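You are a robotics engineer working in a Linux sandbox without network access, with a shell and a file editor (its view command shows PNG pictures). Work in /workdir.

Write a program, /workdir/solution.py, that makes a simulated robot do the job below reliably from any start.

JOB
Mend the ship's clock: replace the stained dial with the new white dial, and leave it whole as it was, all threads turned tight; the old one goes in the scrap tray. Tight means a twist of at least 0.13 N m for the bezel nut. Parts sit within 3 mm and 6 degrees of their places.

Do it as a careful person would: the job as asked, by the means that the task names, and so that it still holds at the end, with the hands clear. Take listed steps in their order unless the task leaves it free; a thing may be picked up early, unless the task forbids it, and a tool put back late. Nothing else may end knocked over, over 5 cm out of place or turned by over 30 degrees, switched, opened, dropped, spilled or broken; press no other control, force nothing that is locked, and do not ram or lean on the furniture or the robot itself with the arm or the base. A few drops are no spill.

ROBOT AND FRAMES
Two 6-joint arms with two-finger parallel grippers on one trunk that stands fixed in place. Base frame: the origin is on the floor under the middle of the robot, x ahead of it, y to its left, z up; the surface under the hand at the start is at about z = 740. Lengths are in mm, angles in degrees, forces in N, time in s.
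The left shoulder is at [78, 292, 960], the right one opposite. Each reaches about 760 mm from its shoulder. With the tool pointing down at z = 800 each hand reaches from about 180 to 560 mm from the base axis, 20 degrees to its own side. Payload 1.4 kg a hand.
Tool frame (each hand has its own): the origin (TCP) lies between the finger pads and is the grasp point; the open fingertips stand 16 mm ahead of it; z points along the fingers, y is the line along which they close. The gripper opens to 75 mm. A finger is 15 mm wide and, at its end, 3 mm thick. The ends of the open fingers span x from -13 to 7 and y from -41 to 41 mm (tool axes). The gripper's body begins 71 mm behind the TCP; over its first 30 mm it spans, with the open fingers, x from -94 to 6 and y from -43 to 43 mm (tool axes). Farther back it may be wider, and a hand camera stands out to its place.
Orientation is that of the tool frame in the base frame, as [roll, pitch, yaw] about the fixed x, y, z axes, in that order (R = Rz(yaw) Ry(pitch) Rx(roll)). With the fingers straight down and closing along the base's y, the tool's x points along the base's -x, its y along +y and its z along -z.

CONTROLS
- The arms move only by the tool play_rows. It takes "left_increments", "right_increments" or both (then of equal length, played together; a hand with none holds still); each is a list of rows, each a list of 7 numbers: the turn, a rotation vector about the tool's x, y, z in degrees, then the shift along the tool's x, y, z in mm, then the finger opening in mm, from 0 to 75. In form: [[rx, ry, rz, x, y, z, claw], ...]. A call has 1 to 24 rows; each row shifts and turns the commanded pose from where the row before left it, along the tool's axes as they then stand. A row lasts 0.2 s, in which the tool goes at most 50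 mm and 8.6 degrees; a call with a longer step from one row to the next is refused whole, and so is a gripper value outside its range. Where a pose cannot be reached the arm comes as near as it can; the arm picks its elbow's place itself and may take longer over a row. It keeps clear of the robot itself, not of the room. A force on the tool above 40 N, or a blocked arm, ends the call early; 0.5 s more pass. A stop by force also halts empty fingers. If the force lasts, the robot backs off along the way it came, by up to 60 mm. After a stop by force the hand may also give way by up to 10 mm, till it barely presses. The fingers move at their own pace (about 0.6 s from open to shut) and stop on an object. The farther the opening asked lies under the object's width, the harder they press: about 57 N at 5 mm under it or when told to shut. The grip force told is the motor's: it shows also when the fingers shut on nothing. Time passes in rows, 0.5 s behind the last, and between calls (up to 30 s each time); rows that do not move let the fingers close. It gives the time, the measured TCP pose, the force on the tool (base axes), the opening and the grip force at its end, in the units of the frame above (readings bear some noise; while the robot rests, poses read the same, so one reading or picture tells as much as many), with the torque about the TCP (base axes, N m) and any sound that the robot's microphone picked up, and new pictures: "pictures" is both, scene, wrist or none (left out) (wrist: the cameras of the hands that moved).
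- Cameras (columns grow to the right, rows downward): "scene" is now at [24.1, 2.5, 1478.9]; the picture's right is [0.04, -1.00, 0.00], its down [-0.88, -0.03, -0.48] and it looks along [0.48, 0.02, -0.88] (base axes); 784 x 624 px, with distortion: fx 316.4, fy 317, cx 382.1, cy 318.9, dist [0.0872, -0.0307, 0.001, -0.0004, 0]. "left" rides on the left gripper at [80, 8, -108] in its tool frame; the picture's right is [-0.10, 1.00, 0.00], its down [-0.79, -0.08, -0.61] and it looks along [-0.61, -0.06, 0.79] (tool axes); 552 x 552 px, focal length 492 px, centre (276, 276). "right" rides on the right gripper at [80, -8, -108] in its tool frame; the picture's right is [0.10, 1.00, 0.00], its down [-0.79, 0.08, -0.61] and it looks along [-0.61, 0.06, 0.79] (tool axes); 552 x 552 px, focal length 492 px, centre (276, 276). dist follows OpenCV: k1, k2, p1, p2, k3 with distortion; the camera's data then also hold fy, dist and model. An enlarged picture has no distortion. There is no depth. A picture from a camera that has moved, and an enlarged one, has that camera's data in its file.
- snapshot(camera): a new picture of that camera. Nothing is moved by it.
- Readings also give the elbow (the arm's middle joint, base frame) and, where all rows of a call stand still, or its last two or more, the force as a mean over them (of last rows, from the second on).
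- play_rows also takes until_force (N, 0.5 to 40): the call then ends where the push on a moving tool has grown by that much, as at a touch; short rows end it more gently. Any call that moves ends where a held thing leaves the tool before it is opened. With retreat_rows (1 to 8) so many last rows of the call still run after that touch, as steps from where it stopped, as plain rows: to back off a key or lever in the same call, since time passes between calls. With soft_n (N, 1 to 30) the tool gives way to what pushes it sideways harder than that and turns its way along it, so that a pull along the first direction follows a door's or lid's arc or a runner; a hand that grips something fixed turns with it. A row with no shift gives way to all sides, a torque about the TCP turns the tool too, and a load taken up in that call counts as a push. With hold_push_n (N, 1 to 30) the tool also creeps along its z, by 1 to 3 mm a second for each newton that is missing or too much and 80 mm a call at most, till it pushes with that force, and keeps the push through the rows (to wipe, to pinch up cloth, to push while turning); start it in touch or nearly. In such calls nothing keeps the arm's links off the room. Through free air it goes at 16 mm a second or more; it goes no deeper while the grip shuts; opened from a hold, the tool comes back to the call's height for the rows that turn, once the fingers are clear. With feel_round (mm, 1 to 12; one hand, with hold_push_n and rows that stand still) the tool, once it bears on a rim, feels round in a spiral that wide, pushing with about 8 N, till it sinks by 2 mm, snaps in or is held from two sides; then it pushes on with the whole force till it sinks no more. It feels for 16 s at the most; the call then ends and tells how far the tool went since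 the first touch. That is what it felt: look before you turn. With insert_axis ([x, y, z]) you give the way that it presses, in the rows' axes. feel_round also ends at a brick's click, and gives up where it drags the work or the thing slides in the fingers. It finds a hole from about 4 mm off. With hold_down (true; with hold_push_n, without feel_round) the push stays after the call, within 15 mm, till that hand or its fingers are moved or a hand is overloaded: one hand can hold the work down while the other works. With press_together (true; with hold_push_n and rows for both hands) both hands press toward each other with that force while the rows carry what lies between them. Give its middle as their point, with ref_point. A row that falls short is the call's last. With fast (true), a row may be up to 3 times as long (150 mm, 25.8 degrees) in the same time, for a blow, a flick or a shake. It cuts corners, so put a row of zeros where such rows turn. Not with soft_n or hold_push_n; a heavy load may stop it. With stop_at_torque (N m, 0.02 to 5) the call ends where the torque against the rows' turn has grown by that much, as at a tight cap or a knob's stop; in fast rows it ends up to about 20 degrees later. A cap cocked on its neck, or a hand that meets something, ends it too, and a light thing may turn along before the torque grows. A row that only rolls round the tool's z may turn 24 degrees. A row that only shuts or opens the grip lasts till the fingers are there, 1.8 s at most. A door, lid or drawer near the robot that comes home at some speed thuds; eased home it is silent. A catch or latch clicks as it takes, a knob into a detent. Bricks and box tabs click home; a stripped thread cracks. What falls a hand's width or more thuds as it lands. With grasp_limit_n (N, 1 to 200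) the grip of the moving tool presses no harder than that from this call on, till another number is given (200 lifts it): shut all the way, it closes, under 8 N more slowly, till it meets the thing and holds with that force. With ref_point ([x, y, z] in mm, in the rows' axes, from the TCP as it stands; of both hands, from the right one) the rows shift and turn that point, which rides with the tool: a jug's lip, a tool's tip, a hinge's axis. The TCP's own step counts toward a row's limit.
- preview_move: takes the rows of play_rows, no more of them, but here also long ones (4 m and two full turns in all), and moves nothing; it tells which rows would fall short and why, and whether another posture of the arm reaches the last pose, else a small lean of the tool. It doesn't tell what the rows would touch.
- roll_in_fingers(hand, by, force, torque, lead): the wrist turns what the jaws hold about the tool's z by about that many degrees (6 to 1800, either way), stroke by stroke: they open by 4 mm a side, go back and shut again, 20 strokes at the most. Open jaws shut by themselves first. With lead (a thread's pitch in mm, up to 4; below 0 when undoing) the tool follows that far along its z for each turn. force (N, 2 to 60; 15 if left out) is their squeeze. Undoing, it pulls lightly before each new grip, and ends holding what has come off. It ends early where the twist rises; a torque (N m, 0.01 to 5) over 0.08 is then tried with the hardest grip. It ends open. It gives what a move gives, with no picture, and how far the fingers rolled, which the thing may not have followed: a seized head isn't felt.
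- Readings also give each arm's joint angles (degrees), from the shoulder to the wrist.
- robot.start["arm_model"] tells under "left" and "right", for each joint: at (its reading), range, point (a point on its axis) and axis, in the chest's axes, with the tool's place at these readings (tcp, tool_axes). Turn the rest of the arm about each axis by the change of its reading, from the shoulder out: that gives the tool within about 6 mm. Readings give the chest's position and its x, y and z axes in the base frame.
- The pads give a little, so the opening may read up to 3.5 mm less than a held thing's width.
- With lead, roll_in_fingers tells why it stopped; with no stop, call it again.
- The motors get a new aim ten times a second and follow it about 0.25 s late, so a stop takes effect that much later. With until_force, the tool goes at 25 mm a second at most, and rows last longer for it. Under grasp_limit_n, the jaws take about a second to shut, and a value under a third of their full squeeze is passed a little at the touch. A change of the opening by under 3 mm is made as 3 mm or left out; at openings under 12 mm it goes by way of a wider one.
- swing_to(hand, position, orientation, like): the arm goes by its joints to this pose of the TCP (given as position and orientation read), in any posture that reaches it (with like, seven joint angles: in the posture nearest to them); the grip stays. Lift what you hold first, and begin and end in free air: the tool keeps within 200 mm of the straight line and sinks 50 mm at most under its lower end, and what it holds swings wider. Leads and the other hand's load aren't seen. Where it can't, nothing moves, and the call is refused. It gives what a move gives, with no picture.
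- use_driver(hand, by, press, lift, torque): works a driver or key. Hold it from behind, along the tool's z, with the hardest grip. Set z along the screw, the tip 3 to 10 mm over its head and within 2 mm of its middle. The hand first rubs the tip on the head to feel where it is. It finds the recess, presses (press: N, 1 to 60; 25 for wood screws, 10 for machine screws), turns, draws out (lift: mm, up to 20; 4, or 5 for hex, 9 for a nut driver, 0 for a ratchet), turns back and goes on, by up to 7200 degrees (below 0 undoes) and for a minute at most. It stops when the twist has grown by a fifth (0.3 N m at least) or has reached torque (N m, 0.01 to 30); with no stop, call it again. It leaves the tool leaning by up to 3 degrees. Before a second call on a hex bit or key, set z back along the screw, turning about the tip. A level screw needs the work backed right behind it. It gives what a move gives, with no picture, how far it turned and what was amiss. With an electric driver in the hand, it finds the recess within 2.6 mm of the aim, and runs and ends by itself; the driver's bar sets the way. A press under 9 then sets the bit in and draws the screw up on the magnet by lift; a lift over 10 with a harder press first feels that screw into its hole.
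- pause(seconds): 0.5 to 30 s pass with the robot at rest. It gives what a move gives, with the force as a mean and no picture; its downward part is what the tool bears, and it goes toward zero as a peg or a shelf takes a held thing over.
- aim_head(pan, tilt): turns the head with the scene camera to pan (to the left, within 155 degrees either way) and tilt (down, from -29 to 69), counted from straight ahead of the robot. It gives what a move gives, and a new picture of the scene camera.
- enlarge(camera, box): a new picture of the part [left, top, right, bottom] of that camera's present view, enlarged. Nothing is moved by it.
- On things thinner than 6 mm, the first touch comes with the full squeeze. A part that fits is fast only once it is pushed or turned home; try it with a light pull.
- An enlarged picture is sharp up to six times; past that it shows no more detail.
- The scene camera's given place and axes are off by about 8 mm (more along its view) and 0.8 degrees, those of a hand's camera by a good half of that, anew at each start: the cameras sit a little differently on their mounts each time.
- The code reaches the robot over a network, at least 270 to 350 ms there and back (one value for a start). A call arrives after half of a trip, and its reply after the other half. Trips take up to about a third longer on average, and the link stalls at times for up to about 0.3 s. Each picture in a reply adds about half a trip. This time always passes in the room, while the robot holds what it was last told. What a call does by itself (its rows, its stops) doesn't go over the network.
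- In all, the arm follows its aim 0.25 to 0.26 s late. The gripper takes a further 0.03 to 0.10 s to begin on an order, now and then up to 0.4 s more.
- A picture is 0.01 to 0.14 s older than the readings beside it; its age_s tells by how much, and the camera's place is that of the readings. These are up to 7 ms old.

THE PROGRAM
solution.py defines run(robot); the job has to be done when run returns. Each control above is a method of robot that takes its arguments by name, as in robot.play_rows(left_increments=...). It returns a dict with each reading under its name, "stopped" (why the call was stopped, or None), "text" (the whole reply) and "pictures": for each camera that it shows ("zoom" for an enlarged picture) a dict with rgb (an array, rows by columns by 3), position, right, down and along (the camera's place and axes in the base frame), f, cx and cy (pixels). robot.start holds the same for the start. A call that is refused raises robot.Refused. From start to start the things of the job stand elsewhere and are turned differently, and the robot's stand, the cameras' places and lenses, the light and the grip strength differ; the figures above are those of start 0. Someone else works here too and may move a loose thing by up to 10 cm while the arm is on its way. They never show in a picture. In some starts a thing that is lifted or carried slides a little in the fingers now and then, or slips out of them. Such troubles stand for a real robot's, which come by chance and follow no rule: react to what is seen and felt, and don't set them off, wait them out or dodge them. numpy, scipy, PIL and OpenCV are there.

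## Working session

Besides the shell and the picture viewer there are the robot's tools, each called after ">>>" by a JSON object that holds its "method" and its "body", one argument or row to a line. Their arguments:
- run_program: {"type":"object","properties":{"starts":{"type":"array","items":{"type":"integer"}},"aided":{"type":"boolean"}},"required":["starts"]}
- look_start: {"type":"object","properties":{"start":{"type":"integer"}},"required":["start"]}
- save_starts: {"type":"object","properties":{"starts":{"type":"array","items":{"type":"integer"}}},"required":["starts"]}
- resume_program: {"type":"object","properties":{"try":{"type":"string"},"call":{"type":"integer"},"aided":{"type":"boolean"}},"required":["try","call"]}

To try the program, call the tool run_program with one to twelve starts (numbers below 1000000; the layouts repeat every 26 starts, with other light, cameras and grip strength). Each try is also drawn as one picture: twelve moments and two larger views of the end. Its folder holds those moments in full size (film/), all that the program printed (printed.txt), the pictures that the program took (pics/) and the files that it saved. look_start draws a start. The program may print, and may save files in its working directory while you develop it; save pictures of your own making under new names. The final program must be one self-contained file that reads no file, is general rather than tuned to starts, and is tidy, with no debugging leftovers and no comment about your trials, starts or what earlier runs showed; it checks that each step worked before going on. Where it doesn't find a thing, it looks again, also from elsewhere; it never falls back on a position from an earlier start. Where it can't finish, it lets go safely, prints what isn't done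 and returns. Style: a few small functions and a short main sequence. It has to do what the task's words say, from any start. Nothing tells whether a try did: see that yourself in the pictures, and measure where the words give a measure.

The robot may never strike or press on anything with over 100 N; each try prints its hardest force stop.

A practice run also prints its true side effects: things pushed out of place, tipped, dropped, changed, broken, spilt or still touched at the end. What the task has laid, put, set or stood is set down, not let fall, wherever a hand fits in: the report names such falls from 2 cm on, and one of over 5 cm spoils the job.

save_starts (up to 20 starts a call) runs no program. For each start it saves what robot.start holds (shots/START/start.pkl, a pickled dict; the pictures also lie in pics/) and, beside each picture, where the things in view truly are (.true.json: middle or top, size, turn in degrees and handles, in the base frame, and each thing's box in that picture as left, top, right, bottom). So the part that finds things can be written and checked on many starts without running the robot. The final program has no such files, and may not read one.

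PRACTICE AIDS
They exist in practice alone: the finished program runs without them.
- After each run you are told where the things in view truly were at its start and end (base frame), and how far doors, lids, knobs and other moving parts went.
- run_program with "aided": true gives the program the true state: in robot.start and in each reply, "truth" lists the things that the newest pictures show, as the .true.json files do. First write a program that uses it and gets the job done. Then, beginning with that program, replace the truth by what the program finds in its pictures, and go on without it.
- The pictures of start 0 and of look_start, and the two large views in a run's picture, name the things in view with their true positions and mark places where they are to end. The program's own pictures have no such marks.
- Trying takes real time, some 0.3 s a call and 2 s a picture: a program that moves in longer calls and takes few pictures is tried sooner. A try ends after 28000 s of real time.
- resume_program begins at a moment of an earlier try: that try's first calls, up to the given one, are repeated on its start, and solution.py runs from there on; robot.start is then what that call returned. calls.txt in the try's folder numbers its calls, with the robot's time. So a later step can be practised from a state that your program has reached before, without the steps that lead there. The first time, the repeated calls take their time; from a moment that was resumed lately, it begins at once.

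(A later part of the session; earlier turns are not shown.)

```bash
cd /workdir && cat src/d_arm.py src/e_table.py
```

```text
# ---------------------------------------------------------------- an arm

JOINTS = [0, 1, 3, 4, 5, 6]
PLAY = 0.15  # the first joint trails its motor by up to this angle
SAFE = TABLE + 140  # with the fingertips this high, they and their load clear everything
SHELF = (165, 868)  # the robot keeps its hands out of the space behind this x and under this z
BULK = np.array([(x, y, z) for y in (-46, 46) for x, z in [(7, 16), (7, -90), *np.linspace((-7, 0), (-94, -71), 15), (-7, 16)]]
                + [(90, 0, -75), (115, 0, -100)])

# Swings of the wrist's three joints, row by row. The spiral leaves them free of their friction;
# a rosette sweeps a held part to and fro over its place.
STILL = np.zeros((5, 3))
SPIRAL = [(*polar(size, 50 * k), 0.7 * size * np.sin(1.4 * k)) for k, size in enumerate([*np.linspace(1.1, 0.35, 14), 0, 0])]
ROSETTES = [[(*polar(size * np.sin(k * np.pi / 3), 17 * k), 0.8 * np.sin(1.4 * k)) for k in range(24)] + SPIRAL for size in (1.2, 1.7)]


class Arm:
    """One arm, moved in true poses: its readings are corrected by joint offsets that come from pictures."""

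    def __init__(self, robot, side):
        self.robot, self.side = robot, side
        model, chest = robot.start['arm_model'][side], frame(robot.start['chest position'])
        chest[:3, :3] = np.array(robot.start['chest axes']).T
        self.zero, self.limits = np.array(model['at'])[JOINTS], np.array(model['range'])[JOINTS]
        self.pivots = apply(chest, model['point'])[JOINTS]
        self.axes = np.array([chest[:3, :3] @ model['axis'][j] / norm(model['axis'][j]) for j in JOINTS])
        self.tool = chest @ frame(model['tcp'], Rotation.from_matrix(np.array(model['tool_axes']).T).as_rotvec(degrees=True))
        self.base = self.pivots[0, :2]
        self.offset, self.way, self.lag, self.q, self.claw = np.zeros(6), np.zeros(6), 0.0, self.zero, 75.0
        self.heard = ''
        self.note(robot.start)
        self.aim, self.rows = self.read, []
        self.lens = View(robot.start['pictures'][side])
        self.mount = inv(self.read) @ self.lens.camera

    def forward(self, q):
        return self.chain(q)[0]

    def chain(self, q, point=(0, 0, 0)):
        """The tool's pose, and how a degree of each joint shifts a point in its frame (mm) and turns it (quarter degrees)."""
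        T, axes, pivots = np.eye(4), [], []
        for axis, pivot, angle in zip(self.axes, self.pivots, q - self.zero):
            axes.append(T[:3, :3] @ axis)
            pivots.append(apply(T, pivot))
            step = frame(turn=axis * angle)
            step[:3, 3] = pivot - step[:3, :3] @ pivot
            T = T @ step
        T = T @ self.tool
        return T, np.vstack([np.radians(np.cross(axes, apply(T, point) - pivots)).T, 4 * np.array(axes).T])

    def outward(self, point):
        return bearing(point[:2] - self.base)

    def inverse(self, T, q=None):
        """The joint angles for a pose, and how far they miss it."""
        if q is None:
            q = np.array([self.outward(T[:, 3]) * self.axes[0, 2], 35, 85, 55, 90, 0])
            q[5] = wrap(heading_of(T) - heading_of(self.forward(q))) * np.sign(self.axes[5, 2])
        for _ in range(20):
            now, J = self.chain(q)
            miss = np.r_[T[:3, 3] - now[:3, 3], 4 * unframe(T @ inv(now))[3:]]
            if norm(miss) < 0.01:
                break
            step = np.linalg.solve(J.T @ J + 0.01 * np.eye(6), J.T @ miss)
            q = q + step * min(1, 15 / abs(step).max())
        return q, norm(miss)

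    def room(self, T):
        """What is left at this pose, in degrees to a joint's end or mm to the robot's shelf; below 0 it is out of reach."""
        if norm(T[:2, 3] - self.base) > 640:
            return -99
        q, miss = self.inverse(T)
        q = q - self.offset
        shelf = (apply(self.forward(q), BULK)[:, [0, 2]] - SHELF).max(1).min()
        return -miss if miss > 0.5 else min((q - self.limits[:, 0]).min(), (self.limits[:, 1] - q).min(), q[2] - 28, shelf)

    def note(self, reply):
        self.reply, self.width = reply, reply[self.side + '_width']
        self.heard += ''.join(line for line in reply['text'].splitlines() if line.startswith('heard'))
        turn = Rotation.from_euler('xyz', reply[self.side + '_orientation'], degrees=True)
        self.read = frame(reply[self.side + '_position'], turn.as_rotvec(degrees=True))
        q = self.inverse(self.read, np.array(reply[self.side + '_joint angles'])[JOINTS])[0]
        self.lag, self.q = np.clip(self.lag + self.q[0] - q[0], -PLAY, PLAY), q

    def pose(self, change=0):
        return self.forward(self.q + self.offset + [self.lag, 0, 0, 0, 0, 0] + change)

    def aimed(self):
        return self.inverse(self.aim)[0]

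    def queue(self, q1, shares, straight=True):
        """Add rows from the present aim to these joint angles, one for each share of the way."""
        q0, a, b = self.aimed(), self.aim[:3, 3], self.forward(q1)[:3, 3]
        for share in shares:
            T = self.forward(q0 + (q1 - q0) * share)
            if straight:
                T[:3, 3] = a + (b - a) * share
            step = unframe(inv(self.aim) @ T).tolist()
            self.rows.append([*step[3:], *step[:3], float(self.claw)])
            self.aim = T
        self.way = np.where(abs(q1 - q0) > 0.04, np.sign(q1 - q0), self.way)

    def toward(self, T, speed=40.0, turn=8.0, straight=True):
        """Add rows to a true pose, of at most speed mm and turn degrees each."""
        q0, q1 = self.aimed(), self.inverse(T)[0] - self.offset
        poses = [self.forward(q0 + (q1 - q0) * k / 4) for k in range(5)]
        steps = np.array([unframe(inv(a) @ b) for a, b in zip(poses, poses[1:])])
        count = int(4 * max(norm(steps[:, :3], axis=1).max() / speed, norm(steps[:, 3:], axis=1).max() / turn)) + 1
        self.queue(q1, np.arange(1, count + 1) / count, straight)

    def along(self, poses):
        """Add a row for each true pose."""
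        for T in poses:
            self.queue(self.inverse(T)[0] - self.offset, [1])

    def weave(self, swings, step=np.zeros(6)):
        """Add rows in which the joints go on by step while the wrist swings."""
        q = self.aimed()
        for share, swing in zip(np.sin(np.linspace(0, np.pi / 2, len(swings) + 1))[1:], swings):
            self.queue(q + share * step + (0, 0, 0, *swing), [1])
        self.way = np.where(abs(step) > 0.04, np.sign(step), self.way)

    def wait(self, count=1, claw=None):
        self.claw = self.claw if claw is None else claw
        self.rows += [[0, 0, 0, 0, 0, 0, float(self.claw)]] * count

    def play(self, **options):
        """Play the rows that have been added; tells whether they all ran."""
        rows, self.rows = self.rows, []
        for first in range(0, len(rows), 24):
            try:
                self.note(self.robot.play_rows(**{self.side + '_increments': rows[first:first + 24]}, **options))
            except self.robot.Refused as refusal:
                for row in reversed(rows[first:]):
                    self.aim = self.aim @ inv(frame(row[3:6], row[:3]))
                raise Trouble(refusal) from None
            if self.reply['stopped'] or 'out of reach' in self.reply['text']:
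                self.aim = self.read
                return False
        return True

    def go(self, **options):
        if not self.play(**options):
            raise Trouble(self.reply['stopped'] or 'a pose was out of reach')

    def move(self, T, speed=25.0):
        self.toward(T, speed)
        self.wait()
        self.go()

    def slide(self, height):
        """Move the aim straight up or down, slowly; tells whether it has got there."""
        self.queue(self.inverse(up(height) @ self.aim)[0], [0.3, 0.7, 1, 1])
        return self.play()

    def touch_down(self):
        """Sink till the fingertips stand on something; returns its height."""
        for _ in range(3):
            before = self.pose()[2, 3]
            self.slide(-6)
            if before - self.pose()[2, 3] < 3:
                break
        return apply(self.pose(), FINGER_HULLS[0])[:, 2].min()

    def aloft(self, T):
        """T raised to the safe height, and drawn in as far as the arm's reach asks."""
        T = up(max(0, SAFE - apply(T, (0, 0, TIP))[2])) @ T
        inward = flat(*polar(-8, self.outward(T[:, 3])), 0)
        return next((far for far in (np.linalg.matrix_power(inward, k) @ T for k in range(16)) if self.room(far) > 2), T)

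    def travel(self, T):
        """Up, across and down to T."""
        self.toward(self.aloft(self.forward(self.aimed() + self.offset)), 30)
        self.toward(self.aloft(T), straight=False)
        self.move(T, 30)

    def ease(self, T, point=(0, 0, TIP), swings=STILL):
        """A short, slow step that brings a point of the tool to its place at T.

        Friction would swallow the order of a big joint that turns back, so these only go on as they last went.
        A swinging wrist has no such friction, and takes over the first joint's small steps.
        """
        now, J = self.pose(), self.chain(self.q + self.offset, point)[1]
        miss = np.r_[apply(T, point) - apply(now, point), 4 * unframe(T @ inv(now))[3:]]
        weight = np.array([5, 5, 1, 0.4, 0.4, 0.6])
        way = self.way * [1, 1, 1, swings is STILL, 0, 0] * (norm(miss[:2]) < 5)
        J[:, 0] *= swings is STILL or norm(miss[:2]) > 3
        bounds = np.where(way > 0, 0, -np.inf), np.where(way < 0, 0, np.inf)
        step = lsq_linear(J * weight[:, None], miss * weight, bounds, 'bvls').x
        self.weave(swings, step / max(1, abs(step).max() / 8))
        self.go()

    def grip(self, claw, **options):
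        self.wait(2, claw)
        self.go(**options)
        return self.width

    def look(self, point=None, size=0):
        """A new picture; with a point, an enlarged one of size mm around it."""
        if point is None:
            view = View(self.robot.snapshot(camera=self.side)['pictures'][self.side])
        else:
            point, full = apply(inv(self.pose() @ self.mount), point), len(self.lens.rgb)
            side = int(np.clip(max(size, 70) * self.lens.f / point[2], full / 5, full))
            left, top = np.clip(self.lens.pixels(point) - side / 2, 0, full - side).astype(int).tolist()
            view = View(self.robot.enlarge(camera=self.side, box=[left, top, left + side, top + side])['pictures']['zoom'])
        margin = int(2 + 2 * view.f / self.lens.f)
        for sign in (-1, 1):
            for hull in FINGER_HULLS:
                view.cover(apply(inv(self.mount), (hull + [0, self.width / 2, 0]) * [1, sign, 1]), margin)
        view.cover(apply(inv(self.mount), PALM), margin)
        return view

    def find_mount(self):
        """Measure how the camera sits on the hand from the outline of the fingers."""
        view = View(self.robot.snapshot(camera=self.side)['pictures'][self.side])
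        given = inv(view.camera) @ self.read
        quality, x = locate(view, fingers(self.width), lambda x: frame(x[:3], x[3:]) @ given, [6, 6, 8, 0.4, 0.4, 0.4], 12,
                            [(0, 0, z) for z in range(-16, 17, 4)], 2)
        self.mount = inv(frame(x[:3], x[3:]) @ given)
        return quality

    def sight(self, view, shape, place, loose=(0.3, 0.2), drift=0.3, span=6, variants=((),), tries=1):
        """Fit a thing that lies level near place (give or take loose: mm, degrees), and the joint offsets with it.

        Returns the fit's quality, the thing's pose and the offsets.
        """
        def moved(x):
            return place @ flat(x[1], x[2], 0, x[0])
        quality, x = locate(view, shape, lambda x: inv(self.pose(x[3:]) @ self.mount) @ moved(x),
                            [loose[1], loose[0], loose[0]] + [drift] * 6, span, variants, tries)
        return quality, moved(x), self.offset + x[3:]

    def find(self, view, shape, guess, loose, span, turns, heights=(0,), tilts=(0,)):
        """Fit a thing near guess, give or take loose: mm sideways, mm in height, degrees of tilt and degrees of turn.

        Returns the fit's quality and the thing's pose.
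        """
        def moved(x):
            turn, lie = flat(0, 0, 0, x[0]), attitude(guess)
            return frame(guess[:3, 3] + x[1:4], (*x[4:], 0)) @ (lie @ turn if tilt_of(lie) < 45 else turn @ lie)
        eye = inv(self.pose() @ self.mount)
        quality, x = locate(view, shape, lambda x: eye @ moved(x), np.array(loose)[[3, 0, 0, 1, 2, 2]], span,
                            list(product(turns, [0], [0], heights, tilts, tilts)), 4)
        return quality, moved(x)


# ---------------------------------------------------------------- the table, as the scene camera sees it

CELL = 2.0
PLAN = np.stack(np.meshgrid(np.arange(150, 850, CELL), np.arange(-450, 600, CELL), TABLE, indexing='ij'), -1)[:, :, 0]
WOOD, WHITE, RED = (0.8, 0.38), (0.34, -0.1), (1.65, 0.42)  # tints, counted from the mat's


def near(pose, radius):
    return norm(PLAN[..., :2] - pose[:2, 3], axis=2) < radius


def margin_of(mask):
    return CELL * cv2.distanceTransform(np.pad(mask, 1).astype(np.uint8), cv2.DIST_L2, 5)[1:-1, 1:-1]


def blobs(mask):
    """The convex hull, as a mask, of each patch of a mask; the largest first."""
    outlines = cv2.findContours(mask.astype(np.uint8), cv2.RETR_EXTERNAL, cv2.CHAIN_APPROX_SIMPLE)[0]
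    for hull in sorted(map(cv2.convexHull, outlines), key=cv2.contourArea, reverse=True)[:30]:
        yield cv2.fillConvexPoly(np.zeros(mask.shape, np.uint8), hull, 1) > 0


class Survey:
    """A plan of the table's colours."""

    def __init__(self, robot, correction):
        self.view = View(robot.enlarge(camera='scene', box=[162, 160, 622, 500])['pictures']['zoom'])
        self.eye = inv(correction @ self.view.camera)
        uv = self.view.pixels(apply(self.eye, PLAN)).astype(np.float32)
        colour = cv2.remap(self.view.colour, uv, None, cv2.INTER_LINEAR, borderMode=cv2.BORDER_REPLICATE)
        tint = colour - np.median(colour[colour[..., 1] < np.percentile(colour[..., 1], 10) + 0.15], 0)
        self.mat, wood, self.red, grey = (norm(tint[..., 1:] - shade, axis=2) < width
                                          for shade, width in (((0, 0), 0.19), (WOOD, 0.17), (RED, 0.6), (WHITE, 0.15)))
        self.white = grey & (tint[..., 0] > 0)
        self.things = cv2.morphologyEx((~self.mat & ~wood).astype(np.uint8), cv2.MORPH_OPEN, np.ones((4, 4))) > 0
        self.area = next(blobs(self.mat))
        self.brass = self.area & (tint[..., 2] > 0.2) & ~self.red & ~wood
        leaflets = [blob for blob in blobs(self.white & ~self.area) if blob.sum() * CELL ** 2 > 15000]
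        self.leaflets = sum(leaflets, np.zeros_like(self.mat))
        self.slope = TABLE + 3 * (margin_of(self.leaflets) - margin_of(~self.leaflets) + 10)

    def disc(self, mask, radius, clear):
        """The place on the table where a mask best fills a disc, and leaves a band empty from clear on."""
        off = CELL * np.hypot(*np.ogrid[-70:71, -70:71])
        inner, band = off < radius, (off > clear) & (off < clear + 15)
        score = cv2.filter2D(mask.astype(np.float32), -1, inner / inner.sum() - band / band.sum(), borderType=cv2.BORDER_CONSTANT)
        if score.max() < 0.25:
            raise Trouble('a thing is not in sight')
        return flat(*PLAN[score > 0.97 * score.max()].mean(0))

    def find(self, shape, guess, turns, span):
        """Fit a thing within span of guess; first roughly, then finely."""
        def moved(x):
            return guess @ flat(x[1], x[2], 0, x[0])
        for turns, span in ((turns, span), (range(-10, 11, 2), 15)):
            guess = moved(locate(self.view, shape, lambda x: self.eye @ moved(x), [200, 50, 50], span, [(t,) for t in turns], 3)[1])
        return guess

    def blueness(self, points):
        col, row = self.view.pixels(apply(self.eye, points)).round().astype(int).T
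        return -self.view.colour[row, col, 2].mean()

    def hit_by(self, points):
        """Whether any point lies in a leaflet or well under the table."""
        cells = np.clip((points[:, :2] - PLAN[0, 0, :2]) / CELL, 0, np.array(self.mat.shape) - 1).astype(int)
        return (np.maximum(self.slope[tuple(cells.T)], TABLE - 15) > points[:, 2]).any()
```

```bash
cd /workdir && cat src/f_job.py src/g_nut.py src/h_main.py
```

```text
# ---------------------------------------------------------------- the parts

PITCH, THREAD = 0.8, 5.0  # of a stud; above its thread it ends in a plain tip
BACK, FORE = -31, 37  # the hand can lean this far before its body, or its camera, meets the table


class Part:
    """A loose thing. Its pose is None while it sits at home in the clock."""

    def __init__(self, name, shape, size, period, home=None, rise=0, width=0, grips=(), marks=((0, 0, 0),), slack=2.5, falls=()):
        self.name, self.shape, self.size, self.home = name, shape, size, home
        self.period = period  # it looks the same when turned by this angle
        self.small = size < 45  # then a picture does not tell its distance well
        self.rise = rise  # this far over its home it meets the studs or the arbor
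        self.width, self.opening = width, width + 11
        self.places = grips  # for the fingertips: x, y, z, heading
        self.marks, self.slack = np.array(marks), slack  # it is led by the first mark, and down when all are within slack
        self.rests = [shape.grounded(frame(turn=(0, dip, 0)) @ frame(turn=(roll, 0, 0))) for roll, dip in falls]
        self.astray = False  # it has fallen, and does not stand upright on the table
        self.out = 0.0  # a nut stands this far up its thread
        self.misses = 0
        self.pose = self.arm = self.held = None

    def tumbled(self):
        return self.small and self.astray and tilt_of(self.pose) > 35

    def grips(self, lean):
        if self.tumbled():
            return [inv(self.pose) @ tool for tool in self.across(self.pose, lean)]
        return [tips_at((x, y, z + lean / 12), heading, lean) for x, y, z, heading in self.places]

    def across(self, pose, lean):
        """Tool poses across a tumbled part. Leaning back, the hand faces the end that is to come up."""
        ground, overturned = self.shape.lowest(pose), tilt_of(pose) > 160
        offsets = [a + b for a in range(0, 360, 180 if overturned else 90) for b in (0, 15, -15)] if lean >= 0 else [0]
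        for offset in range(0, 360, 30) if overturned and not self.period else offsets:
            heading = bearing(pose[:2, 0 if overturned else 2]) + offset
            waist = apply(pose, (0, 0, 5.5 + 3.5 * abs(np.cos(np.radians(offset)))))
            ahead = max(1, waist[2] - ground - 3) * np.tan(np.radians(lean))
            yield tips_at((*(waist[:2] + polar(ahead, heading)), ground + abs(lean) / 12), heading, lean)

    def turns(self, steps, pose=np.eye(4)):
        """The turns to try in a search, so many steps either way at the most."""
        step, period = max(2, 150 / self.size), 360 if 35 < tilt_of(pose) < 160 else self.period
        steps = min(steps, round(period / 2 / step))
        return step * np.arange(-steps, steps + 1)

    def height(self, pose):
        """How far it stands over its home, at the most, in a pose counted from there."""
        return (apply(pose, self.marks) - self.marks)[:, 2].max()

    def gripped(self):
        play = 8 if self.small and self.astray else min(3, 0.6 * self.width)
        return self.arm is not None and abs(self.arm.width - self.width) < play


def make_parts():
    by_rim = [(*polar(46.5, a), 3.5, a + side) for a in range(0, 360, 10) if abs(a - 90) > 15 for side in (-90, 90)]
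    by_wall = [(*polar(56.7, a + side * off), 26, a + side * (off + 90)) for a in POST_ANGLES for side in (-1, 1) for off in (30, 45)]
    by_hub, by_knurl = [(0, 0, 0, a) for a in (-10, 10, 170, 190)], [(0, 0, 0, a) for a in range(0, 360, 20)]
    rim, blade = [(*polar(48, a), 0) for a in range(0, 360, 90)], [(0, 0, 0), (25, 0, 0)]
    hand_falls, nut_falls = [(0, 0), (180, 0), (90, 7), (-90, 7)], [(0, 0), (53, 0), (90, 0), (180, 0)]
    return ([Part(name, DIAL, 52, 0, up(44), 18, 3, by_rim, [(0, 0, 0), *rim], 2.3) for name in ('stained dial', 'white dial')]
            + [Part('hour hand', HOUR, 30, 360, flat(0, 0, 47, 145), 15, 12, by_hub, blade, 4.5, hand_falls),
               Part('minute hand', MINUTE, 41, 360, flat(0, 0, 56, 30), 6, 12, by_hub, blade, 3.5, hand_falls),
               Part('bezel', BEZEL, 80, 120, up(44), 16, 6.5, by_wall, [(0, 0, 26), *rim], 3)]
            + [Part('bezel nut', NUT, 10, 0, flat(*post, 76), 5, 19, by_knurl, falls=nut_falls) for post in POSTS])


class Bench:
    """The clock, its parts and the tray, and the ways to handle them."""

    def __init__(self, robot):
        self.robot, self.arms = robot, [Arm(robot, side) for side in ('left', 'right')]
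        self.parts, self.tray = make_parts(), Part('scrap tray', TRAY, 105, 90)
        self.old, self.new, self.hour, self.minute, self.bezel, *self.nuts = self.parts
        self.hands = [self.hour, self.minute]
        self.clock, self.table, self.berth, self.clutter = up(TABLE), None, None, None
        self.correction = np.eye(4)  # of the scene camera's place

    # ------------------------------------------------------------ knowing where things are

    def pose(self, part):
        return self.clock @ up(part.out) @ part.home if part.pose is None else part.pose

    def outline(self):
        """The clock as it now stands; loose parts close to it hide its edges."""
        shape = CASE
        for part in self.parts:
            if part.pose is None:
                shape += part.shape.placed(up(part.out) @ part.home)
            elif norm((part.pose - self.clock)[:3, 3]) < 140:
                shape = shape.behind(part.shape.placed(inv(self.clock) @ part.pose))
        return shape

    def loose(self, but=None):
        return [part for part in (*self.parts, self.tray) if part.pose is not None and part is not but]

    def nearest(self, pose):
        return sorted(self.arms, key=lambda arm: norm(arm.base - pose[:2, 3]))

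    def retire(self, but=None):
        """Take the arms out of the way."""
        for arm in self.arms:
            rest = tips_at((280, 370 * np.sign(arm.base[1]), 975), 0)
            if arm is not but and norm(arm.pose()[:3, 3] - rest[:3, 3]) > 40:
                arm.travel(rest)

    def survey(self):
        self.retire()
        self.table = Survey(self.robot, self.correction)
        return self.table

    def begin(self, pan, tilt):
        """Find the things, and fit both arms to one place of the clock."""
        self.retire()
        self.robot.aim_head(pan=pan, tilt=tilt)
        self.correction, self.new.pose = np.eye(4), np.eye(4)
        table = self.survey()
        clock = table.find(self.outline(), table.disc(table.brass, 80, 120), range(0, 360, 8), 45)
        blades = np.vstack([apply(hand.home, np.linspace((8, 0, 1), (28, 0, 1))) for hand in self.hands])
        self.clock = max((clock @ flat(0, 0, 0, a) for a in (0, 120, 240)), key=lambda T: table.blueness(apply(T, blades)))
        looks = [(arm, self.meet(arm, (8, 2)), arm.pose()) for arm in self.nearest(clock)]
        self.clock = self.clock @ frame(*np.split(unframe(inv(self.clock) @ looks[0][1]) / 2, 2))
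        for arm, place, tool in looks:
            arm.offset = arm.offset + arm.inverse(self.clock @ inv(place) @ tool)[0] - arm.inverse(tool)[0]
        self.correction = frame(self.clock[:3, 3] - clock[:3, 3])
        table = self.survey()
        self.tray.pose = table.find(TRAY, table.disc(table.red, 65, 110), range(0, 90, 10), 20)
        self.new.pose = table.find(DIAL, table.disc(table.white & ~table.leaflets, 40, 56), [0], 15)
        self.clutter = (margin_of(~table.things) < 10) & ~near(self.tray.pose, 120) & ~near(self.new.pose, 70)
        self.berth = next(self.plans(self.bezel, self.spots(self.bezel)), None)

    def meet(self, arm, loose):
        """Look at the clock from above, however far off the arm's readings are; if it is gone, find it anew."""
        place, wrist = self.clock, [(0,) * 6 + (i, j, k) for i in (-3, 0, 3) for j in (-3, 0, 3) for k in (-3, 3)]
        for turn in (0, 0, 30, -30):
            self.retire(arm)
            arm.claw, heading = 75, arm.outward(place[:, 3]) + turn
            arm.travel(arm.aloft(tips_at((*(place[:2, 3] - polar(60, heading)), SAFE), heading, 5)))
            if arm.find_mount() > 0.8:
                quality, clock, offset = arm.sight(arm.look(), self.outline(), place, loose, 2, 45, wrist, 4)
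                if quality > 0.6:
                    self.clock, arm.offset = clock, offset
                    return clock
            place, loose = self.survey().find(self.outline(), self.clock, range(-48, 49, 8), 130), (8, 3)
        raise Trouble('the clock is not in sight')

    def watch(self, arm):
        """Look at the clock; if the fit is poor, try whether it has slid or turned."""
        view, shape = arm.look(), self.outline()
        best = arm.sight(view, shape, self.clock)
        if best[0] < 0.8:
            variants = [(a, 0, 0, 0, sag, 0, -sag) for a in range(-24, 25, 4) for sag in (-1, 0, 1)]
            moved = arm.sight(view, shape, self.clock, (5, 5), 0.5, 20, variants, 3)
            best = moved if moved[0] > best[0] + 0.04 else best
        if best[0] < 0.52:
            raise Trouble('the clock is not in its place')
        _, self.clock, arm.offset = best

    def view_of(self, arm, part, guess, span, others=()):
        """A picture of what lies near guess, in which other nuts, and these other parts, are covered."""
        view = arm.look(apply(guess, part.shape.middle), 2.2 * (part.size + span))
        for other in (*self.nuts, *others):
            rim = apply(inv(arm.pose() @ arm.mount) @ self.pose(other), other.shape.edges[:, :3])
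            if other is not part and rim[:, 2].min() > 50:
                view.cover(rim, 8)
        return view

    def found(self, arm, part, view, pose, widest):
        """Take note of a fitted pose; the new dial's turn is read from its face."""
        if part is self.new:
            pose = pose @ flat(0, 0, 0, dial_turn(view, inv(arm.pose() @ arm.mount) @ pose, widest))
        part.pose = pose

    def spy(self, arm, part, span):
        """Look at a loose thing that lies as it did."""
        guess = part.pose if part.astray else flat(*part.pose[:2, 3], TABLE, yaw_of(part.pose))
        view, turns = self.view_of(arm, part, guess, span), part.turns(99 if span > 10 else 6, guess)
        loose = (span, 3, 3, 60) if part.astray else (span, 6, 1, 60)
        quality, pose = arm.find(view, part.shape, guess, loose, span, turns, (-5, 0, 5, 10) if len(turns) < 20 else (-3, 4))
        if quality < 0.55:
            raise Trouble(f'the {part.name} is not in its place')
        self.found(arm, part, view, pose, 180 if span > 10 else 10)

    def off_middle(self, pose):
        """From the middle of the clock, or of the bezel if that is nearer, to a pose."""
        return min(((pose - T)[:2, 3] for T in (self.clock, self.pose(self.bezel))), key=norm)

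    def landings(self, arm, part, view, place):
        """Fits of a part that has tumbled near a place, or has fallen onto the clock or the bezel's glass."""
        if part.small:
            tops = [self.pose(self.bezel) @ up(23.5)] + [self.clock @ up(45)] * (self.bezel.pose is not None)
            floors = [0] + [top[2, 3] - TABLE for top in tops if norm((top - place)[:2, 3]) < 110]
            for floor, rest in list(product(floors, part.rests))[1:]:
                quality, pose = arm.find(view, part.shape, up(floor) @ place @ rest, (45, 6, 5, 60), 45, part.turns(99, rest))
                sight = np.linspace(apply(pose, (0, 0, 7)), (arm.pose() @ arm.mount)[:3, 3], 200)
                if not self.obstacles(part).holds(sight, 0).any() and (not floor or norm(self.off_middle(pose)) < 58):
                    yield quality, pose
        elif part is not self.tray and norm(self.off_middle(place)) < 130:
            pose = arm.find(view, part.shape, up(50) @ place, (45, 30, 30, 1), 45, (0,), range(-28, 43, 7), range(-36, 37, 6))[1]
            yield arm.find(view, part.shape, pose, (5, 5, 3, 60), 5, part.turns(99))

    def spot(self, arm, part, place):
        """Look for a thing that may lie anyhow near a place; tells whether it is there."""
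        place = flat(*place[:2, 3], TABLE, yaw_of(part.pose))
        twins = [other for pair in (self.hands, (self.old, self.new)) for other in pair if part in pair]
        view = self.view_of(arm, part, up(20) @ place, 55, twins)
        usual = arm.find(view, part.shape, place, (45, 6, 1, 60), 45, part.turns(99), (0,) if part.small else (-5, 0, 5, 10))
        others = [(quality - 0.07, pose) for quality, pose in self.landings(arm, part, view, place)] if usual[0] < 0.78 else []
        quality, pose = max([usual] + others, key=lambda result: result[0])
        if quality > 0.55:
            self.found(arm, part, view, pose, 180)
            part.astray = pose is not usual[1] and (tilt_of(pose) > 5 or pose[2, 3] > TABLE + 12)
        return quality > 0.55

    def gauge(self, arm, part):
        """Look at a part that lies in the clock; returns its pose counted from its home, or None if it is not there."""
        home = self.clock @ part.home
        view = self.view_of(arm, part, home, 8)
        quality, pose = arm.find(view, part.shape, home, (1, 4, 1.5, 20), 4, part.turns(6), (0, 3, 6, 9))
        if quality < 0.55 or norm(pose[:2, 3] - home[:2, 3]) > 4:
            return None
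        self.found(arm, part, view, pose, 20)
        off, part.pose, part.astray = inv(home) @ part.pose, None, False
        part.out = float(np.clip(off[2, 3], 0, THREAD)) if part in self.nuts else 0.0
        return off

    def inspect(self, part):
        """Look at how a part sits in the fingers; if the fit is poor, try whether it has slid or tilted."""
        arm = part.arm
        guess = arm.pose() @ part.held
        view = self.view_of(arm, part, guess, 8)
        loose, heights = ((2, 0.1, 1.5, 12), (0,)) if part.small else ((2, 1.5, 4, 6), (0, -3, 3))
        quality, pose = arm.find(view, part.shape, guess, loose, 6, part.turns(6, guess), heights)
        if quality < 0.55:
            slid = arm.find(view, part.shape, guess, (4, 3, 8, 12), 10, part.turns(2), (-8, -4, 0, 4), range(-12, 13, 6))
            quality, pose = slid if slid[0] > quality + 0.1 else (quality, pose)
        if not part.gripped() or (quality < 0.45 and not part.tumbled()):
            raise Trouble(f'the {part.name} is not in the fingers')
        self.found(arm, part, view, pose, 20)
        part.held = inv(arm.pose()) @ part.pose

    def visit(self, part, place):
        """Look for a thing near a place, from above; tells whether it is there."""
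        load = next((other for other in self.parts if other.arm), None)
        arm = load.arm if load else self.nearest(place)[0]
        out = arm.outward(place[:, 3])
        tool = arm.aloft(tips_at((*(place[:2, 3] - polar(40, out)), SAFE), out, 10) @ frame((0, 1.3 * load.held[1, 3] if load else 0, 0)))
        if arm.room(tool) < 1 or self.table.hit_by(apply(tool, hand_points(75))):
            return False
        self.retire(arm)
        arm.claw = 0 if load else 75
< truncated lines 254-390 >
...e(up(25) @ arm.pose(), 8)
        part.pose = shift @ part.pose
        self.seek(part)

    def lift(self, part):
        """Draw a part up, harder by degrees, but not with the clock hanging on it. A tight hour hand is rocked."""
        arm, start, height = part.arm, part.arm.pose(), 22
        for count in range(9):
            arm.toward(up(height) @ start, 5)
            arm.weave(SPIRAL if count else STILL[:1])
            arm.go()
            gained = arm.pose()[2, 3] - start[2, 3]
            if gained > part.rise + 4:
                part.pose = arm.pose() @ part.held
                return
            if gained > 4 and height - gained > 26:
                break
            if part is self.hour and gained < 4 and count > 1:
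                arm.along(up(12) @ start @ frame((7, 0, TIP), (0, -angle, 0)) @ frame((-7, 0, -TIP)) for angle in (0, 3, 6, 10, 10, 5, 0))
            height = gained + 22 if gained > 4 else height + 4
        arm.move(start, 5)
        raise Trouble(f'the {part.name} does not come up')

    def release(self, part):
        """Take the pressure off, open and rise."""
        arm = part.arm
        part.pose = arm.pose() @ part.held
        arm.toward(up(-2) @ arm.pose(), 6)
        arm.wait(2)
        arm.grip(part.opening)
        part.arm = None
        arm.move(up(20) @ arm.pose(), 8)

    def set_down(self, part, goal):
        part.arm.toward(up(12) @ goal @ inv(part.held), 8)
        part.arm.move(up(-10) @ goal @ inv(part.held), 3)
        self.release(part)

    def lay(self, part, goal):
        """Carry a part to goal and set it down there."""
        arm = part.arm
        arm.travel(up(30) @ goal @ inv(part.held))
        self.inspect(part)
        self.set_down(part, goal)
        if part.astray:
            self.seek(part)
        else:
            self.spy(arm, part, 8)

    def height(self, part):
        """How far a held part stands over its home."""
        return part.height(inv(self.clock @ up(part.out) @ part.home) @ part.arm.pose() @ part.held)

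    def guide(self, part, pose, swings):
        """Ease a held part to a pose, and look where it and the clock then are."""
        part.arm.ease(pose @ inv(part.held), apply(part.held, part.marks[0]), swings)
        self.inspect(part)
        self.watch(part.arm)

    def hover(self, part, goal):
        """Bring a held part just over the studs or the arbor, and line it up with goal (clock frame)."""
        part.arm.travel(self.clock @ up(part.rise + 20) @ goal @ inv(part.held))
        self.inspect(part)
        self.watch(part.arm)
        for gap in (11, 5, 2.5):
            self.guide(part, self.clock @ up(part.rise + gap) @ goal, SPIRAL)

    def lower(self, part, goal, swings):
        """Let a hovering part down with a light push, so that it finds its way; tells whether it has gone home."""
        push = 0  # by so many mm the aim lies deeper than the part has come
        while push < 12 and self.height(part) > part.slack:
            before = self.height(part)
            depth = min(9, before + 3, 14 - push)
            self.guide(part, self.clock @ up(before - depth) @ goal if push < 4 else up(-depth) @ part.pose, swings)
            push = max(0, push + depth - before + self.height(part))
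        return self.height(part) <= part.slack

    def press(self, arm):
        """Push harder and harder, till something snaps; then ease off."""
        for _ in range(15):
            if 'snap' in arm.heard or not arm.slide(-10):
                break
        arm.move(up(-6) @ arm.pose(), 6)

    def seat(self, part, goal):
        """Set a held part into the clock, at goal in its frame."""
        arm = part.arm
        for swings in 2 * ROSETTES:
            arm.heard = ''
            self.hover(part, goal)
            if self.lower(part, goal, swings):
                break
            self.lift(part)
        else:
            raise Trouble(f'the {part.name} does not go home')
        if part in self.hands:
            self.press(arm)
        self.release(part)
        self.watch(arm)
        off = self.gauge(arm, part)
        if off is None or (part not in self.nuts and (part.height(off) > part.slack + 0.5 or abs(yaw_of(off)) > 4)):
            raise Trouble(f'the {part.name} does not sit right')
        if part in self.hands and 'snap' not in arm.heard.split('pop')[-1]:
            raise Trouble(f'the {part.name} has not snapped on')

    def carry(self, part, goals):
        """Take a part up, with a grip that suits one of the goals; after each miss with the next best."""
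        plans = list(islice(self.plans(part, goals), part.misses + 1))
        if not plans:
            raise Trouble(f'no grip serves for the {part.name}')
        arm, grip, _ = plans[-1]
        part.misses += 1
        self.take(arm, part, grip)
        self.lift(part)
        self.inspect(part)
        part.misses = 0

    def let_go(self):
        """Set down what is held, and take the hands up out of the work."""
        for part in self.parts:
            if part.gripped() and part.pose is not None:
                try:
                    if self.height(part) < part.rise + 10:
                        self.lift(part)
                    goal = self.destination(part, self.spots(part))
                    part.arm.travel(up(30) @ goal @ inv(part.held))
                    self.set_down(part, goal)
                except Trouble:
                    pass
            if part.arm:
                part.pose, part.arm = part.arm.pose() @ part.held, None
        for arm in self.arms:
            if arm.pose()[2, 3] < SAFE:
                arm.toward(arm.pose(), 12)
                arm.wait(2)
                arm.wait(3, max(arm.claw, min(75, arm.width + 11)))
                arm.toward(up(25) @ arm.pose(), 8)
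                arm.play(grasp_limit_n=200)


def strain(arm, tool):
    """How awkward a pose is for an arm."""
    return abs(wrap(heading_of(tool) - arm.outward(tool[:, 3]))) + max(0, norm(tool[:2, 3] - arm.base) - 400)


def turned(place, arm, grip):
    """A pose turned about the upright so that a grip faces outward from the arm, and then more and more across."""
    outward = arm.outward(place[:, 3]) - heading_of(place @ grip)
    return [flat(*place[:3, 3], outward + roll) @ attitude(place) for roll in (0, 30, -30, 60, -60, 88, -88)]


# ---------------------------------------------------------------- the nuts

HOLD = 6.0  # the fingertips are aimed this far over the foot of a nut that they turn


class Thread:
    """A nut on its stud, and the strokes of the hand that turns it. Way 1 undoes it, way -1 does it up."""

    def __init__(self, bench, nut):
        self.bench, self.nut = bench, nut
        place, best = bench.clock @ nut.home, 30
        for lean in (0, 6, 10, 15, 20, 26):
            for arm in sorted(bench.arms, key=lambda arm: abs(norm(arm.base - place[:2, 3]) - 330)):
                run = []
                for heading in arm.outward(place[:, 3]) + np.arange(-112, 113, 4) if 228 - 3 * lean > best else ():
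                    tool = tips_at(apply(place, (0, 0, HOLD)), heading, lean)
                    run = run + [heading] if bench.allows(arm, nut, tool, 2) else []
                    if 4 * len(run) - 3 * lean > best:
                        best, self.arm, self.lean, self.ends = 4 * len(run) - 3 * lean, arm, lean, (run[0], run[-1])
        if best == 30:
            raise Trouble('a nut is out of reach')
        self.span = self.ends[1] - self.ends[0]

    def tool(self, heading, height=0):
        point = apply(self.bench.clock @ self.nut.home, (0, 0, self.nut.out + HOLD + height))
        return tips_at(point, heading, self.lean)

    def arc(self, way, step=23, height=0):
        headings = np.linspace(*self.ends[::way], int(self.span / step) + 2)[1:]
        self.arm.along(self.tool(heading, height) for heading in headings)

    def turn(self, way, step=23, height=0):
        self.arm.wait(1, 0)
        self.nut.out = float(np.clip(self.nut.out + way * PITCH * self.span / 360, 0, THREAD))
        self.arc(way, step, height)
        self.arm.wait()

    def back(self, way):
        self.arm.wait(1, self.nut.opening)
        self.arc(-way)

    def approach(self, heading):
        bench, arm = self.bench, self.arm
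        bench.retire(arm)
        arm.claw = self.nut.opening
        arm.travel(self.tool(heading, 28))
        for heights in ((14,), (6, 0)):
            bench.watch(arm)
            for height in heights:
                arm.ease(self.tool(heading, height))

    def comes_off(self, heading):
        """Pull lightly at the gripped nut."""
        arm = self.arm
        arm.go(fast=True)
        before = arm.pose()
        arm.along(self.tool(heading, height) for height in (5, 10, 13, 13))
        arm.go()
        if arm.pose()[2, 3] - before[2, 3] > 4:
            self.nut.arm, self.nut.held = arm, inv(before) @ self.bench.pose(self.nut)
            return True
        arm.along([self.tool(heading)])
        return False

    def undo(self):
        arm = self.arm
        self.approach(self.ends[0])
        for count in range(int(360 * 12 / self.span)):
            self.turn(1)
            if self.nut.out == THREAD and self.comes_off(self.ends[1]):
                return
            self.back(1)
            arm.go(fast=True)
            if count % 4 == 0:
                self.bench.watch(arm)
        raise Trouble('a nut does not come off')

    def do_up(self):
        arm, nut = self.arm, self.nut
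        self.approach(self.ends[1])
        for count in range(int(360 * 12 / self.span)):
            self.turn(-1, height=-4 if nut.out > THREAD - 1 else 0)
            self.back(-1)
            if not arm.play(fast=True, grasp_limit_n=30, stop_at_torque=0.14) and self.tighten():
                return self.verify()
            if count % 4 == 0:
                self.bench.watch(arm)
        raise Trouble('a nut does not come tight')

    def rewind(self):
        """Open, and turn back from wherever a stroke has stopped."""
        arm, (last, first) = self.arm, self.ends
        arm.wait(1, self.nut.opening)
        here = last + (heading_of(arm.pose()) - last + 20) % 360 - 20
        arm.along(self.tool(heading) for heading in np.linspace(here, first, 11))
        arm.go(fast=True, grasp_limit_n=200)

    def tighten(self):
        """Take a fresh grip and turn slowly; tells whether the nut has come tight."""
        arm, (last, first) = self.arm, self.ends
        self.rewind()
        arm.grip(0)
        arm.along(self.tool(heading) for heading in np.arange(first, max(last, first - 110), -5))
        tight = not arm.play(stop_at_torque=0.25) and 'torque' in arm.reply['stopped']
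        self.rewind()
        return tight

    def verify(self):
        """See that the tight nut is down on the bezel."""
        bench, arm, nut = self.bench, self.arm, self.nut
        arm.move(up(25) @ arm.pose(), 8)
        nut.out = 0.0
        bench.watch(arm)
        if bench.gauge(arm, nut) is None or nut.out > 2:
            raise Trouble('a nut is not down on the bezel')
        nut.out = 0.0


# ---------------------------------------------------------------- the steps of the job

def put_aside(bench, part):
    if part.small and part.pose is not None and not any(bench.plans(part, bench.spots(part))):
        return bench.drag(part)
    bench.carry(part, bench.spots(part))
    bench.lay(part, bench.destination(part, bench.spots(part)))


def set_right(bench, part):
    """Bring a part that has fallen to stand on the mat. A tumbled one is taken leaning back and set down leaning forward."""
    for _ in range(6):
        if not part.astray:
            return
        goals = bench.spots(part, turn_up=True)
        if part.tumbled() and any(bench.plans(part, goals)):
            bench.carry(part, goals)
            bench.lay(part, bench.destination(part, goals))
        else:
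            put_aside(bench, part)
    raise Trouble(f'the {part.name} does not stand upright')


def unscrew(bench, nut):
    if nut.pose is None:
        Thread(bench, nut).undo()
        bench.lift(nut)
        bench.inspect(nut)
        bench.lay(nut, bench.destination(nut, bench.spots(nut)))


def take_off(bench, part):
    if part.pose is None:
        put_aside(bench, part)


def scrap(bench, dial):
    def goals(arm, grip):
        return turned(up(4) @ bench.tray.pose, arm, grip)
    fetch(bench, dial, goals)
    bench.seek(bench.tray)
    bench.lay(dial, bench.destination(dial, goals))
    bench.seek(bench.tray)
    if abs((inv(bench.tray.pose) @ dial.pose)[:2, 3]).max() > 24:
        raise Trouble('the stained dial is not in the tray')


def fetch(bench, part, goals):
    """Take a part up for one of the goals; if no grip serves, by way of another place on the mat."""
    for _ in range(3):
        if any(bench.plans(part, goals)):
            break
        put_aside(bench, part)
        set_right(bench, part)
    bench.carry(part, goals)


def install(bench, part):
    if part is bench.new and part.pose is not None:
        bench.seek(part)
    fetch(bench, part, lambda arm, grip: [bench.clock @ part.home])
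    bench.seat(part, part.home)


def screw_on(bench, nut):
    def goals(arm, grip):
        return turned(bench.clock @ up(THREAD) @ nut.home, arm, grip)
    if nut.pose is not None:
        nut.out = THREAD
        fetch(bench, nut, goals)
        bench.seat(nut, inv(bench.clock) @ bench.destination(nut, goals))
    Thread(bench, nut).do_up()


def attempt(bench, step, part):
    """Do a step. After a mishap, set down what is held, find the part and try again."""
    for count in range(6):
        try:
            if count:
                bench.let_go()
                bench.seek(part)
                set_right(bench, part)
            return step(bench, part)
        except (Trouble, bench.robot.Refused) as trouble:
            print(f'{step.__name__}: {trouble}')
    raise Trouble(f'{step.__name__} has failed for the {part.name}')


def look_round(bench):
    for pan, tilt in ((0, 55), (8, 58), (-8, 52)):
        try:
            return bench.begin(pan, tilt)
        except Trouble as trouble:
            print(f'look_round: {trouble}')
    raise Trouble('the things of the job were not found')


def job(bench):
    return ([(unscrew, nut) for nut in bench.nuts] + [(take_off, part) for part in (bench.bezel, bench.minute, bench.hour)]
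            + [(scrap, bench.old)] + [(install, part) for part in (bench.new, bench.hour, bench.minute, bench.bezel)]
            + [(screw_on, nut) for nut in bench.nuts])


def run(robot):
    bench = Bench(robot)
    steps = job(bench)
    try:
        look_round(bench)
        while steps:
            attempt(bench, *steps[0])
            del steps[0]
        print('The clock is mended.')
    except Trouble as trouble:
        print(f'{trouble}. Not done:', ', '.join(f'{step.__name__} ({part.name})' for step, part in steps))
        bench.let_go()
    bench.retire()
```

```bash
cd /workdir && sed -n 250,395p src/f_job.py
```

```text
        if arm.room(tool) < 1 or self.table.hit_by(apply(tool, hand_points(75))):
            return False
        self.retire(arm)
        arm.claw = 0 if load else 75
        arm.travel(tool)
        return self.spot(arm, part, place)

    def strays(self, part):
        """The places near a lost part where the scene camera sees something unknown."""
        known = sum((near(other.pose, other.size + 12) for other in self.loose(part)), self.clutter | near(self.clock, 85))
        places = [flat(*PLAN[blob].mean(0)) for blob in blobs(self.survey().things & ~known & near(part.pose, 300))]
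        yield from sorted(places, key=lambda place: norm(place[:2, 3] - part.pose[:2, 3]))[:4]

    def in_clock(self, part):
        """Look for a part at its home; tells whether it is there."""
        arm = self.nearest(self.clock)[0]
        self.meet(arm, (3, 3))
        arm.travel(arm.aloft(tips_at(apply(self.clock @ part.home, (0, 0, 0)), arm.outward(self.clock[:, 3]), 5)))
        self.watch(arm)
        return self.gauge(arm, part) is not None

    def seek(self, part):
        """Find a thing: at its home, where it last was, on the clock, where the scene camera sees something, or round about."""
        last = part.pose = self.pose(part)
        off = norm((last - self.clock)[:2, 3])
        if off < 85 and self.in_clock(part):
            return
        close = [last] + [self.clock] * bool(off < 130)
        round_about = [frame((*polar(radius, a), 0)) @ last for radius in (80, 150) for a in range(0, 360, 4800 // radius)]
        if not any(self.visit(part, place) for places in (close, self.strays(part), round_about) for place in places):
            raise Trouble(f'the {part.name} is lost')

    # ------------------------------------------------------------ planning

    def obstacles(self, part):
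        others = [other.shape.placed(self.pose(other)) for other in (*self.parts, self.tray) if other is not part]
        return sum(others, CASE.placed(self.clock))

    def allows(self, arm, part, tool, spare, shut=False):
        """Whether the arm can bring its hand to this pose from above, with something to spare."""
        points = apply(tool, hand_points(0 if shut else part.opening))
        return (not self.obstacles(part).holds(points, 1.5 + spare / 4).any() and not self.table.hit_by(points)
                and min(arm.room(tool), arm.room(up(part.rise + 20) @ tool)) > spare)

    def plans(self, part, goals):
        """Arms, grips and goals (from goals(arm, grip)) that serve to take a part from where it is to there; the best first."""
        start = self.pose(part)
        for spare in (12, 3):
            for lean in (BACK, 0, 16) if part.tumbled() else (0, 8, 16, 24, 32):
                options = [(arm, grip) for arm in self.arms for grip in part.grips(lean)]
                for arm, grip in sorted(options, key=lambda option: strain(option[0], start @ option[1])):
                    if self.allows(arm, part, start @ grip, spare):
                        suitable = (goal for goal in goals(arm, grip) if self.allows(arm, part, goal @ grip, spare))
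                        yield from ((arm, grip, goal) for goal in islice(suitable, 1))

    def destination(self, part, goals):
        """One of the goals that suits the grip in which a part is held."""
        arm, grip = part.arm, inv(part.held)
        for spare in (12, 1):
            for goal in goals(arm, grip):
                if self.allows(arm, part, goal @ grip, spare):
                    return goal
        raise Trouble(f'there is no place for the {part.name}')

    def spots(self, part, turn_up=False):
        """Goals on the free mat near the clock, for a tumbled part as it lies or turned up. The bezel's berth is kept free."""
        taken = [(self.clock, 82)] + [(other.pose, min(other.size, 80)) for other in self.loose(part)]
        if self.berth and self.bezel.pose is None and part is not self.bezel:
            taken.append((self.berth[2], 90))
        start = self.pose(part)
        things = self.table.things & ~near(start, part.size + 20 if part.pose is not None else 0)
        room = margin_of((PLAN[..., 0] > 170) & ~sum((near(*circle) for circle in taken), things))[::4, ::4] - part.size
        fits = (room > min(6, 68 - part.size)) & (margin_of(self.table.area)[::4, ::4] > 25)
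        places, lack = PLAN[::4, ::4][fits], np.maximum(0, 30 - room[fits])
        costs = 12 * lack + sum(share * norm(places[:, :2] - T[:2, 3], axis=1) for share, T in ((0.6, self.clock), (0.4, start)))

        def goals(arm, grip):
            lie, reach, tried = np.eye(4), norm(places[:, :2] - arm.base, axis=1), []
            if part.tumbled():
                tool = part.pose @ grip
                if turn_up and tilt_of(tool) > 158:
                    return
                swing = turn_up * min(tilt_of(part.pose), 180 - tilt_of(tool) + FORE)
                lie = part.shape.grounded(tool @ frame(turn=(0, -swing, 0)) @ inv(grip))
            for place in places[np.argsort(costs + 5 * np.maximum(0, abs(reach - 360) - 80))]:
                if len(tried) < (20 if part.small else 8) and all(norm(place - other) > 35 for other in tried):
                    tried.append(place)
                    yield from (goal for goal in turned(flat(*place) @ lie, arm, grip) if self.suits(arm, part, goal))
        return goals

    def suits(self, arm, part, goal):
        """Whether a part is clear of all else at a goal and, if tumbled, can be taken from there to be turned up."""
        edges = apply(goal, part.shape.edges[:, :3])
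        return (edges[:, 0].min() > 175 and not self.obstacles(part).holds(edges, 8).any()
                and (tilt_of(goal) < 35 or any(self.allows(arm, part, tool, 8) for tool in part.across(goal, BACK))))

    # ------------------------------------------------------------ handling

    def take(self, arm, part, grip):
        """Close the fingers on a part. Beside a small one they first feel for the ground, which tells its height."""
        on_top = part is self.minute and part.pose is None
        grip = up(4 * on_top) @ grip
        self.retire(arm)
        arm.claw = part.opening
        arm.travel(up(part.rise + 20) @ self.pose(part) @ grip)
        for span, heights in ((25, (14,)), (5, (6, 0))):
            self.watch(arm) if part.pose is None else self.spy(arm, part, span)
            for height in heights:
                arm.ease(up(height) @ self.pose(part) @ grip)
        place = self.pose(part).copy()
        if part.small and not on_top:
            error = arm.touch_down() - part.shape.lowest(place)
            if error > (10 if part.tumbled() else 6):
                raise Trouble(f'the fingers do not get down beside the {part.name}')
            place[2, 3] += error + 1.5 * (part.pose is None)
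        arm.grip(0)
        part.arm, part.held = arm, inv(arm.pose()) @ place
        part.held[1, 3] = inv(grip)[1, 3]
        if not part.gripped():
            raise Trouble(f'the fingers have missed the {part.name}')

    def drag(self, part):
        """Put the shut fingers on a small part that lies too close to a wall, and draw it into the open."""
        off = self.off_middle(part.pose)
        shift = flat(*polar(26 - norm(off) if norm(off) < 60 else 30, bearing(off)), 0)
        top = (*apply(part.pose, (0, 0, 6))[:2], apply(part.pose, part.shape.edges[:, :3])[:, 2].max())
        for lean, roll, arm in product((0, 16, 32), (0, 35, -35, 70, -70, 105, -105), self.nearest(part.pose)):
            tool = tips_at(top, arm.outward(top) + roll, lean)
            if all(self.allows(arm, part, T, 3, shut=True) for T in (tool, shift @ tool)):
                break
        else:
            raise Trouble(f'the {part.name} is out of reach')
        grip, arm.claw = inv(part.pose) @ tool, 0
        self.retire(arm)
        arm.travel(up(25) @ tool)
        self.spy(arm, part, 10)
        for height in (10, 3):
            arm.ease(up(height) @ part.pose @ grip)
        arm.touch_down()
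        arm.move(up(-6) @ shift @ arm.pose(), 3)
        arm.move(up(25) @ arm.pose(), 8)
        part.pose = shift @ part.pose
        self.seek(part)

    def lift(self, part):
        """Draw a part up, harder by degrees, but not with the clock hanging on it. A tight hour hand is rocked."""
```

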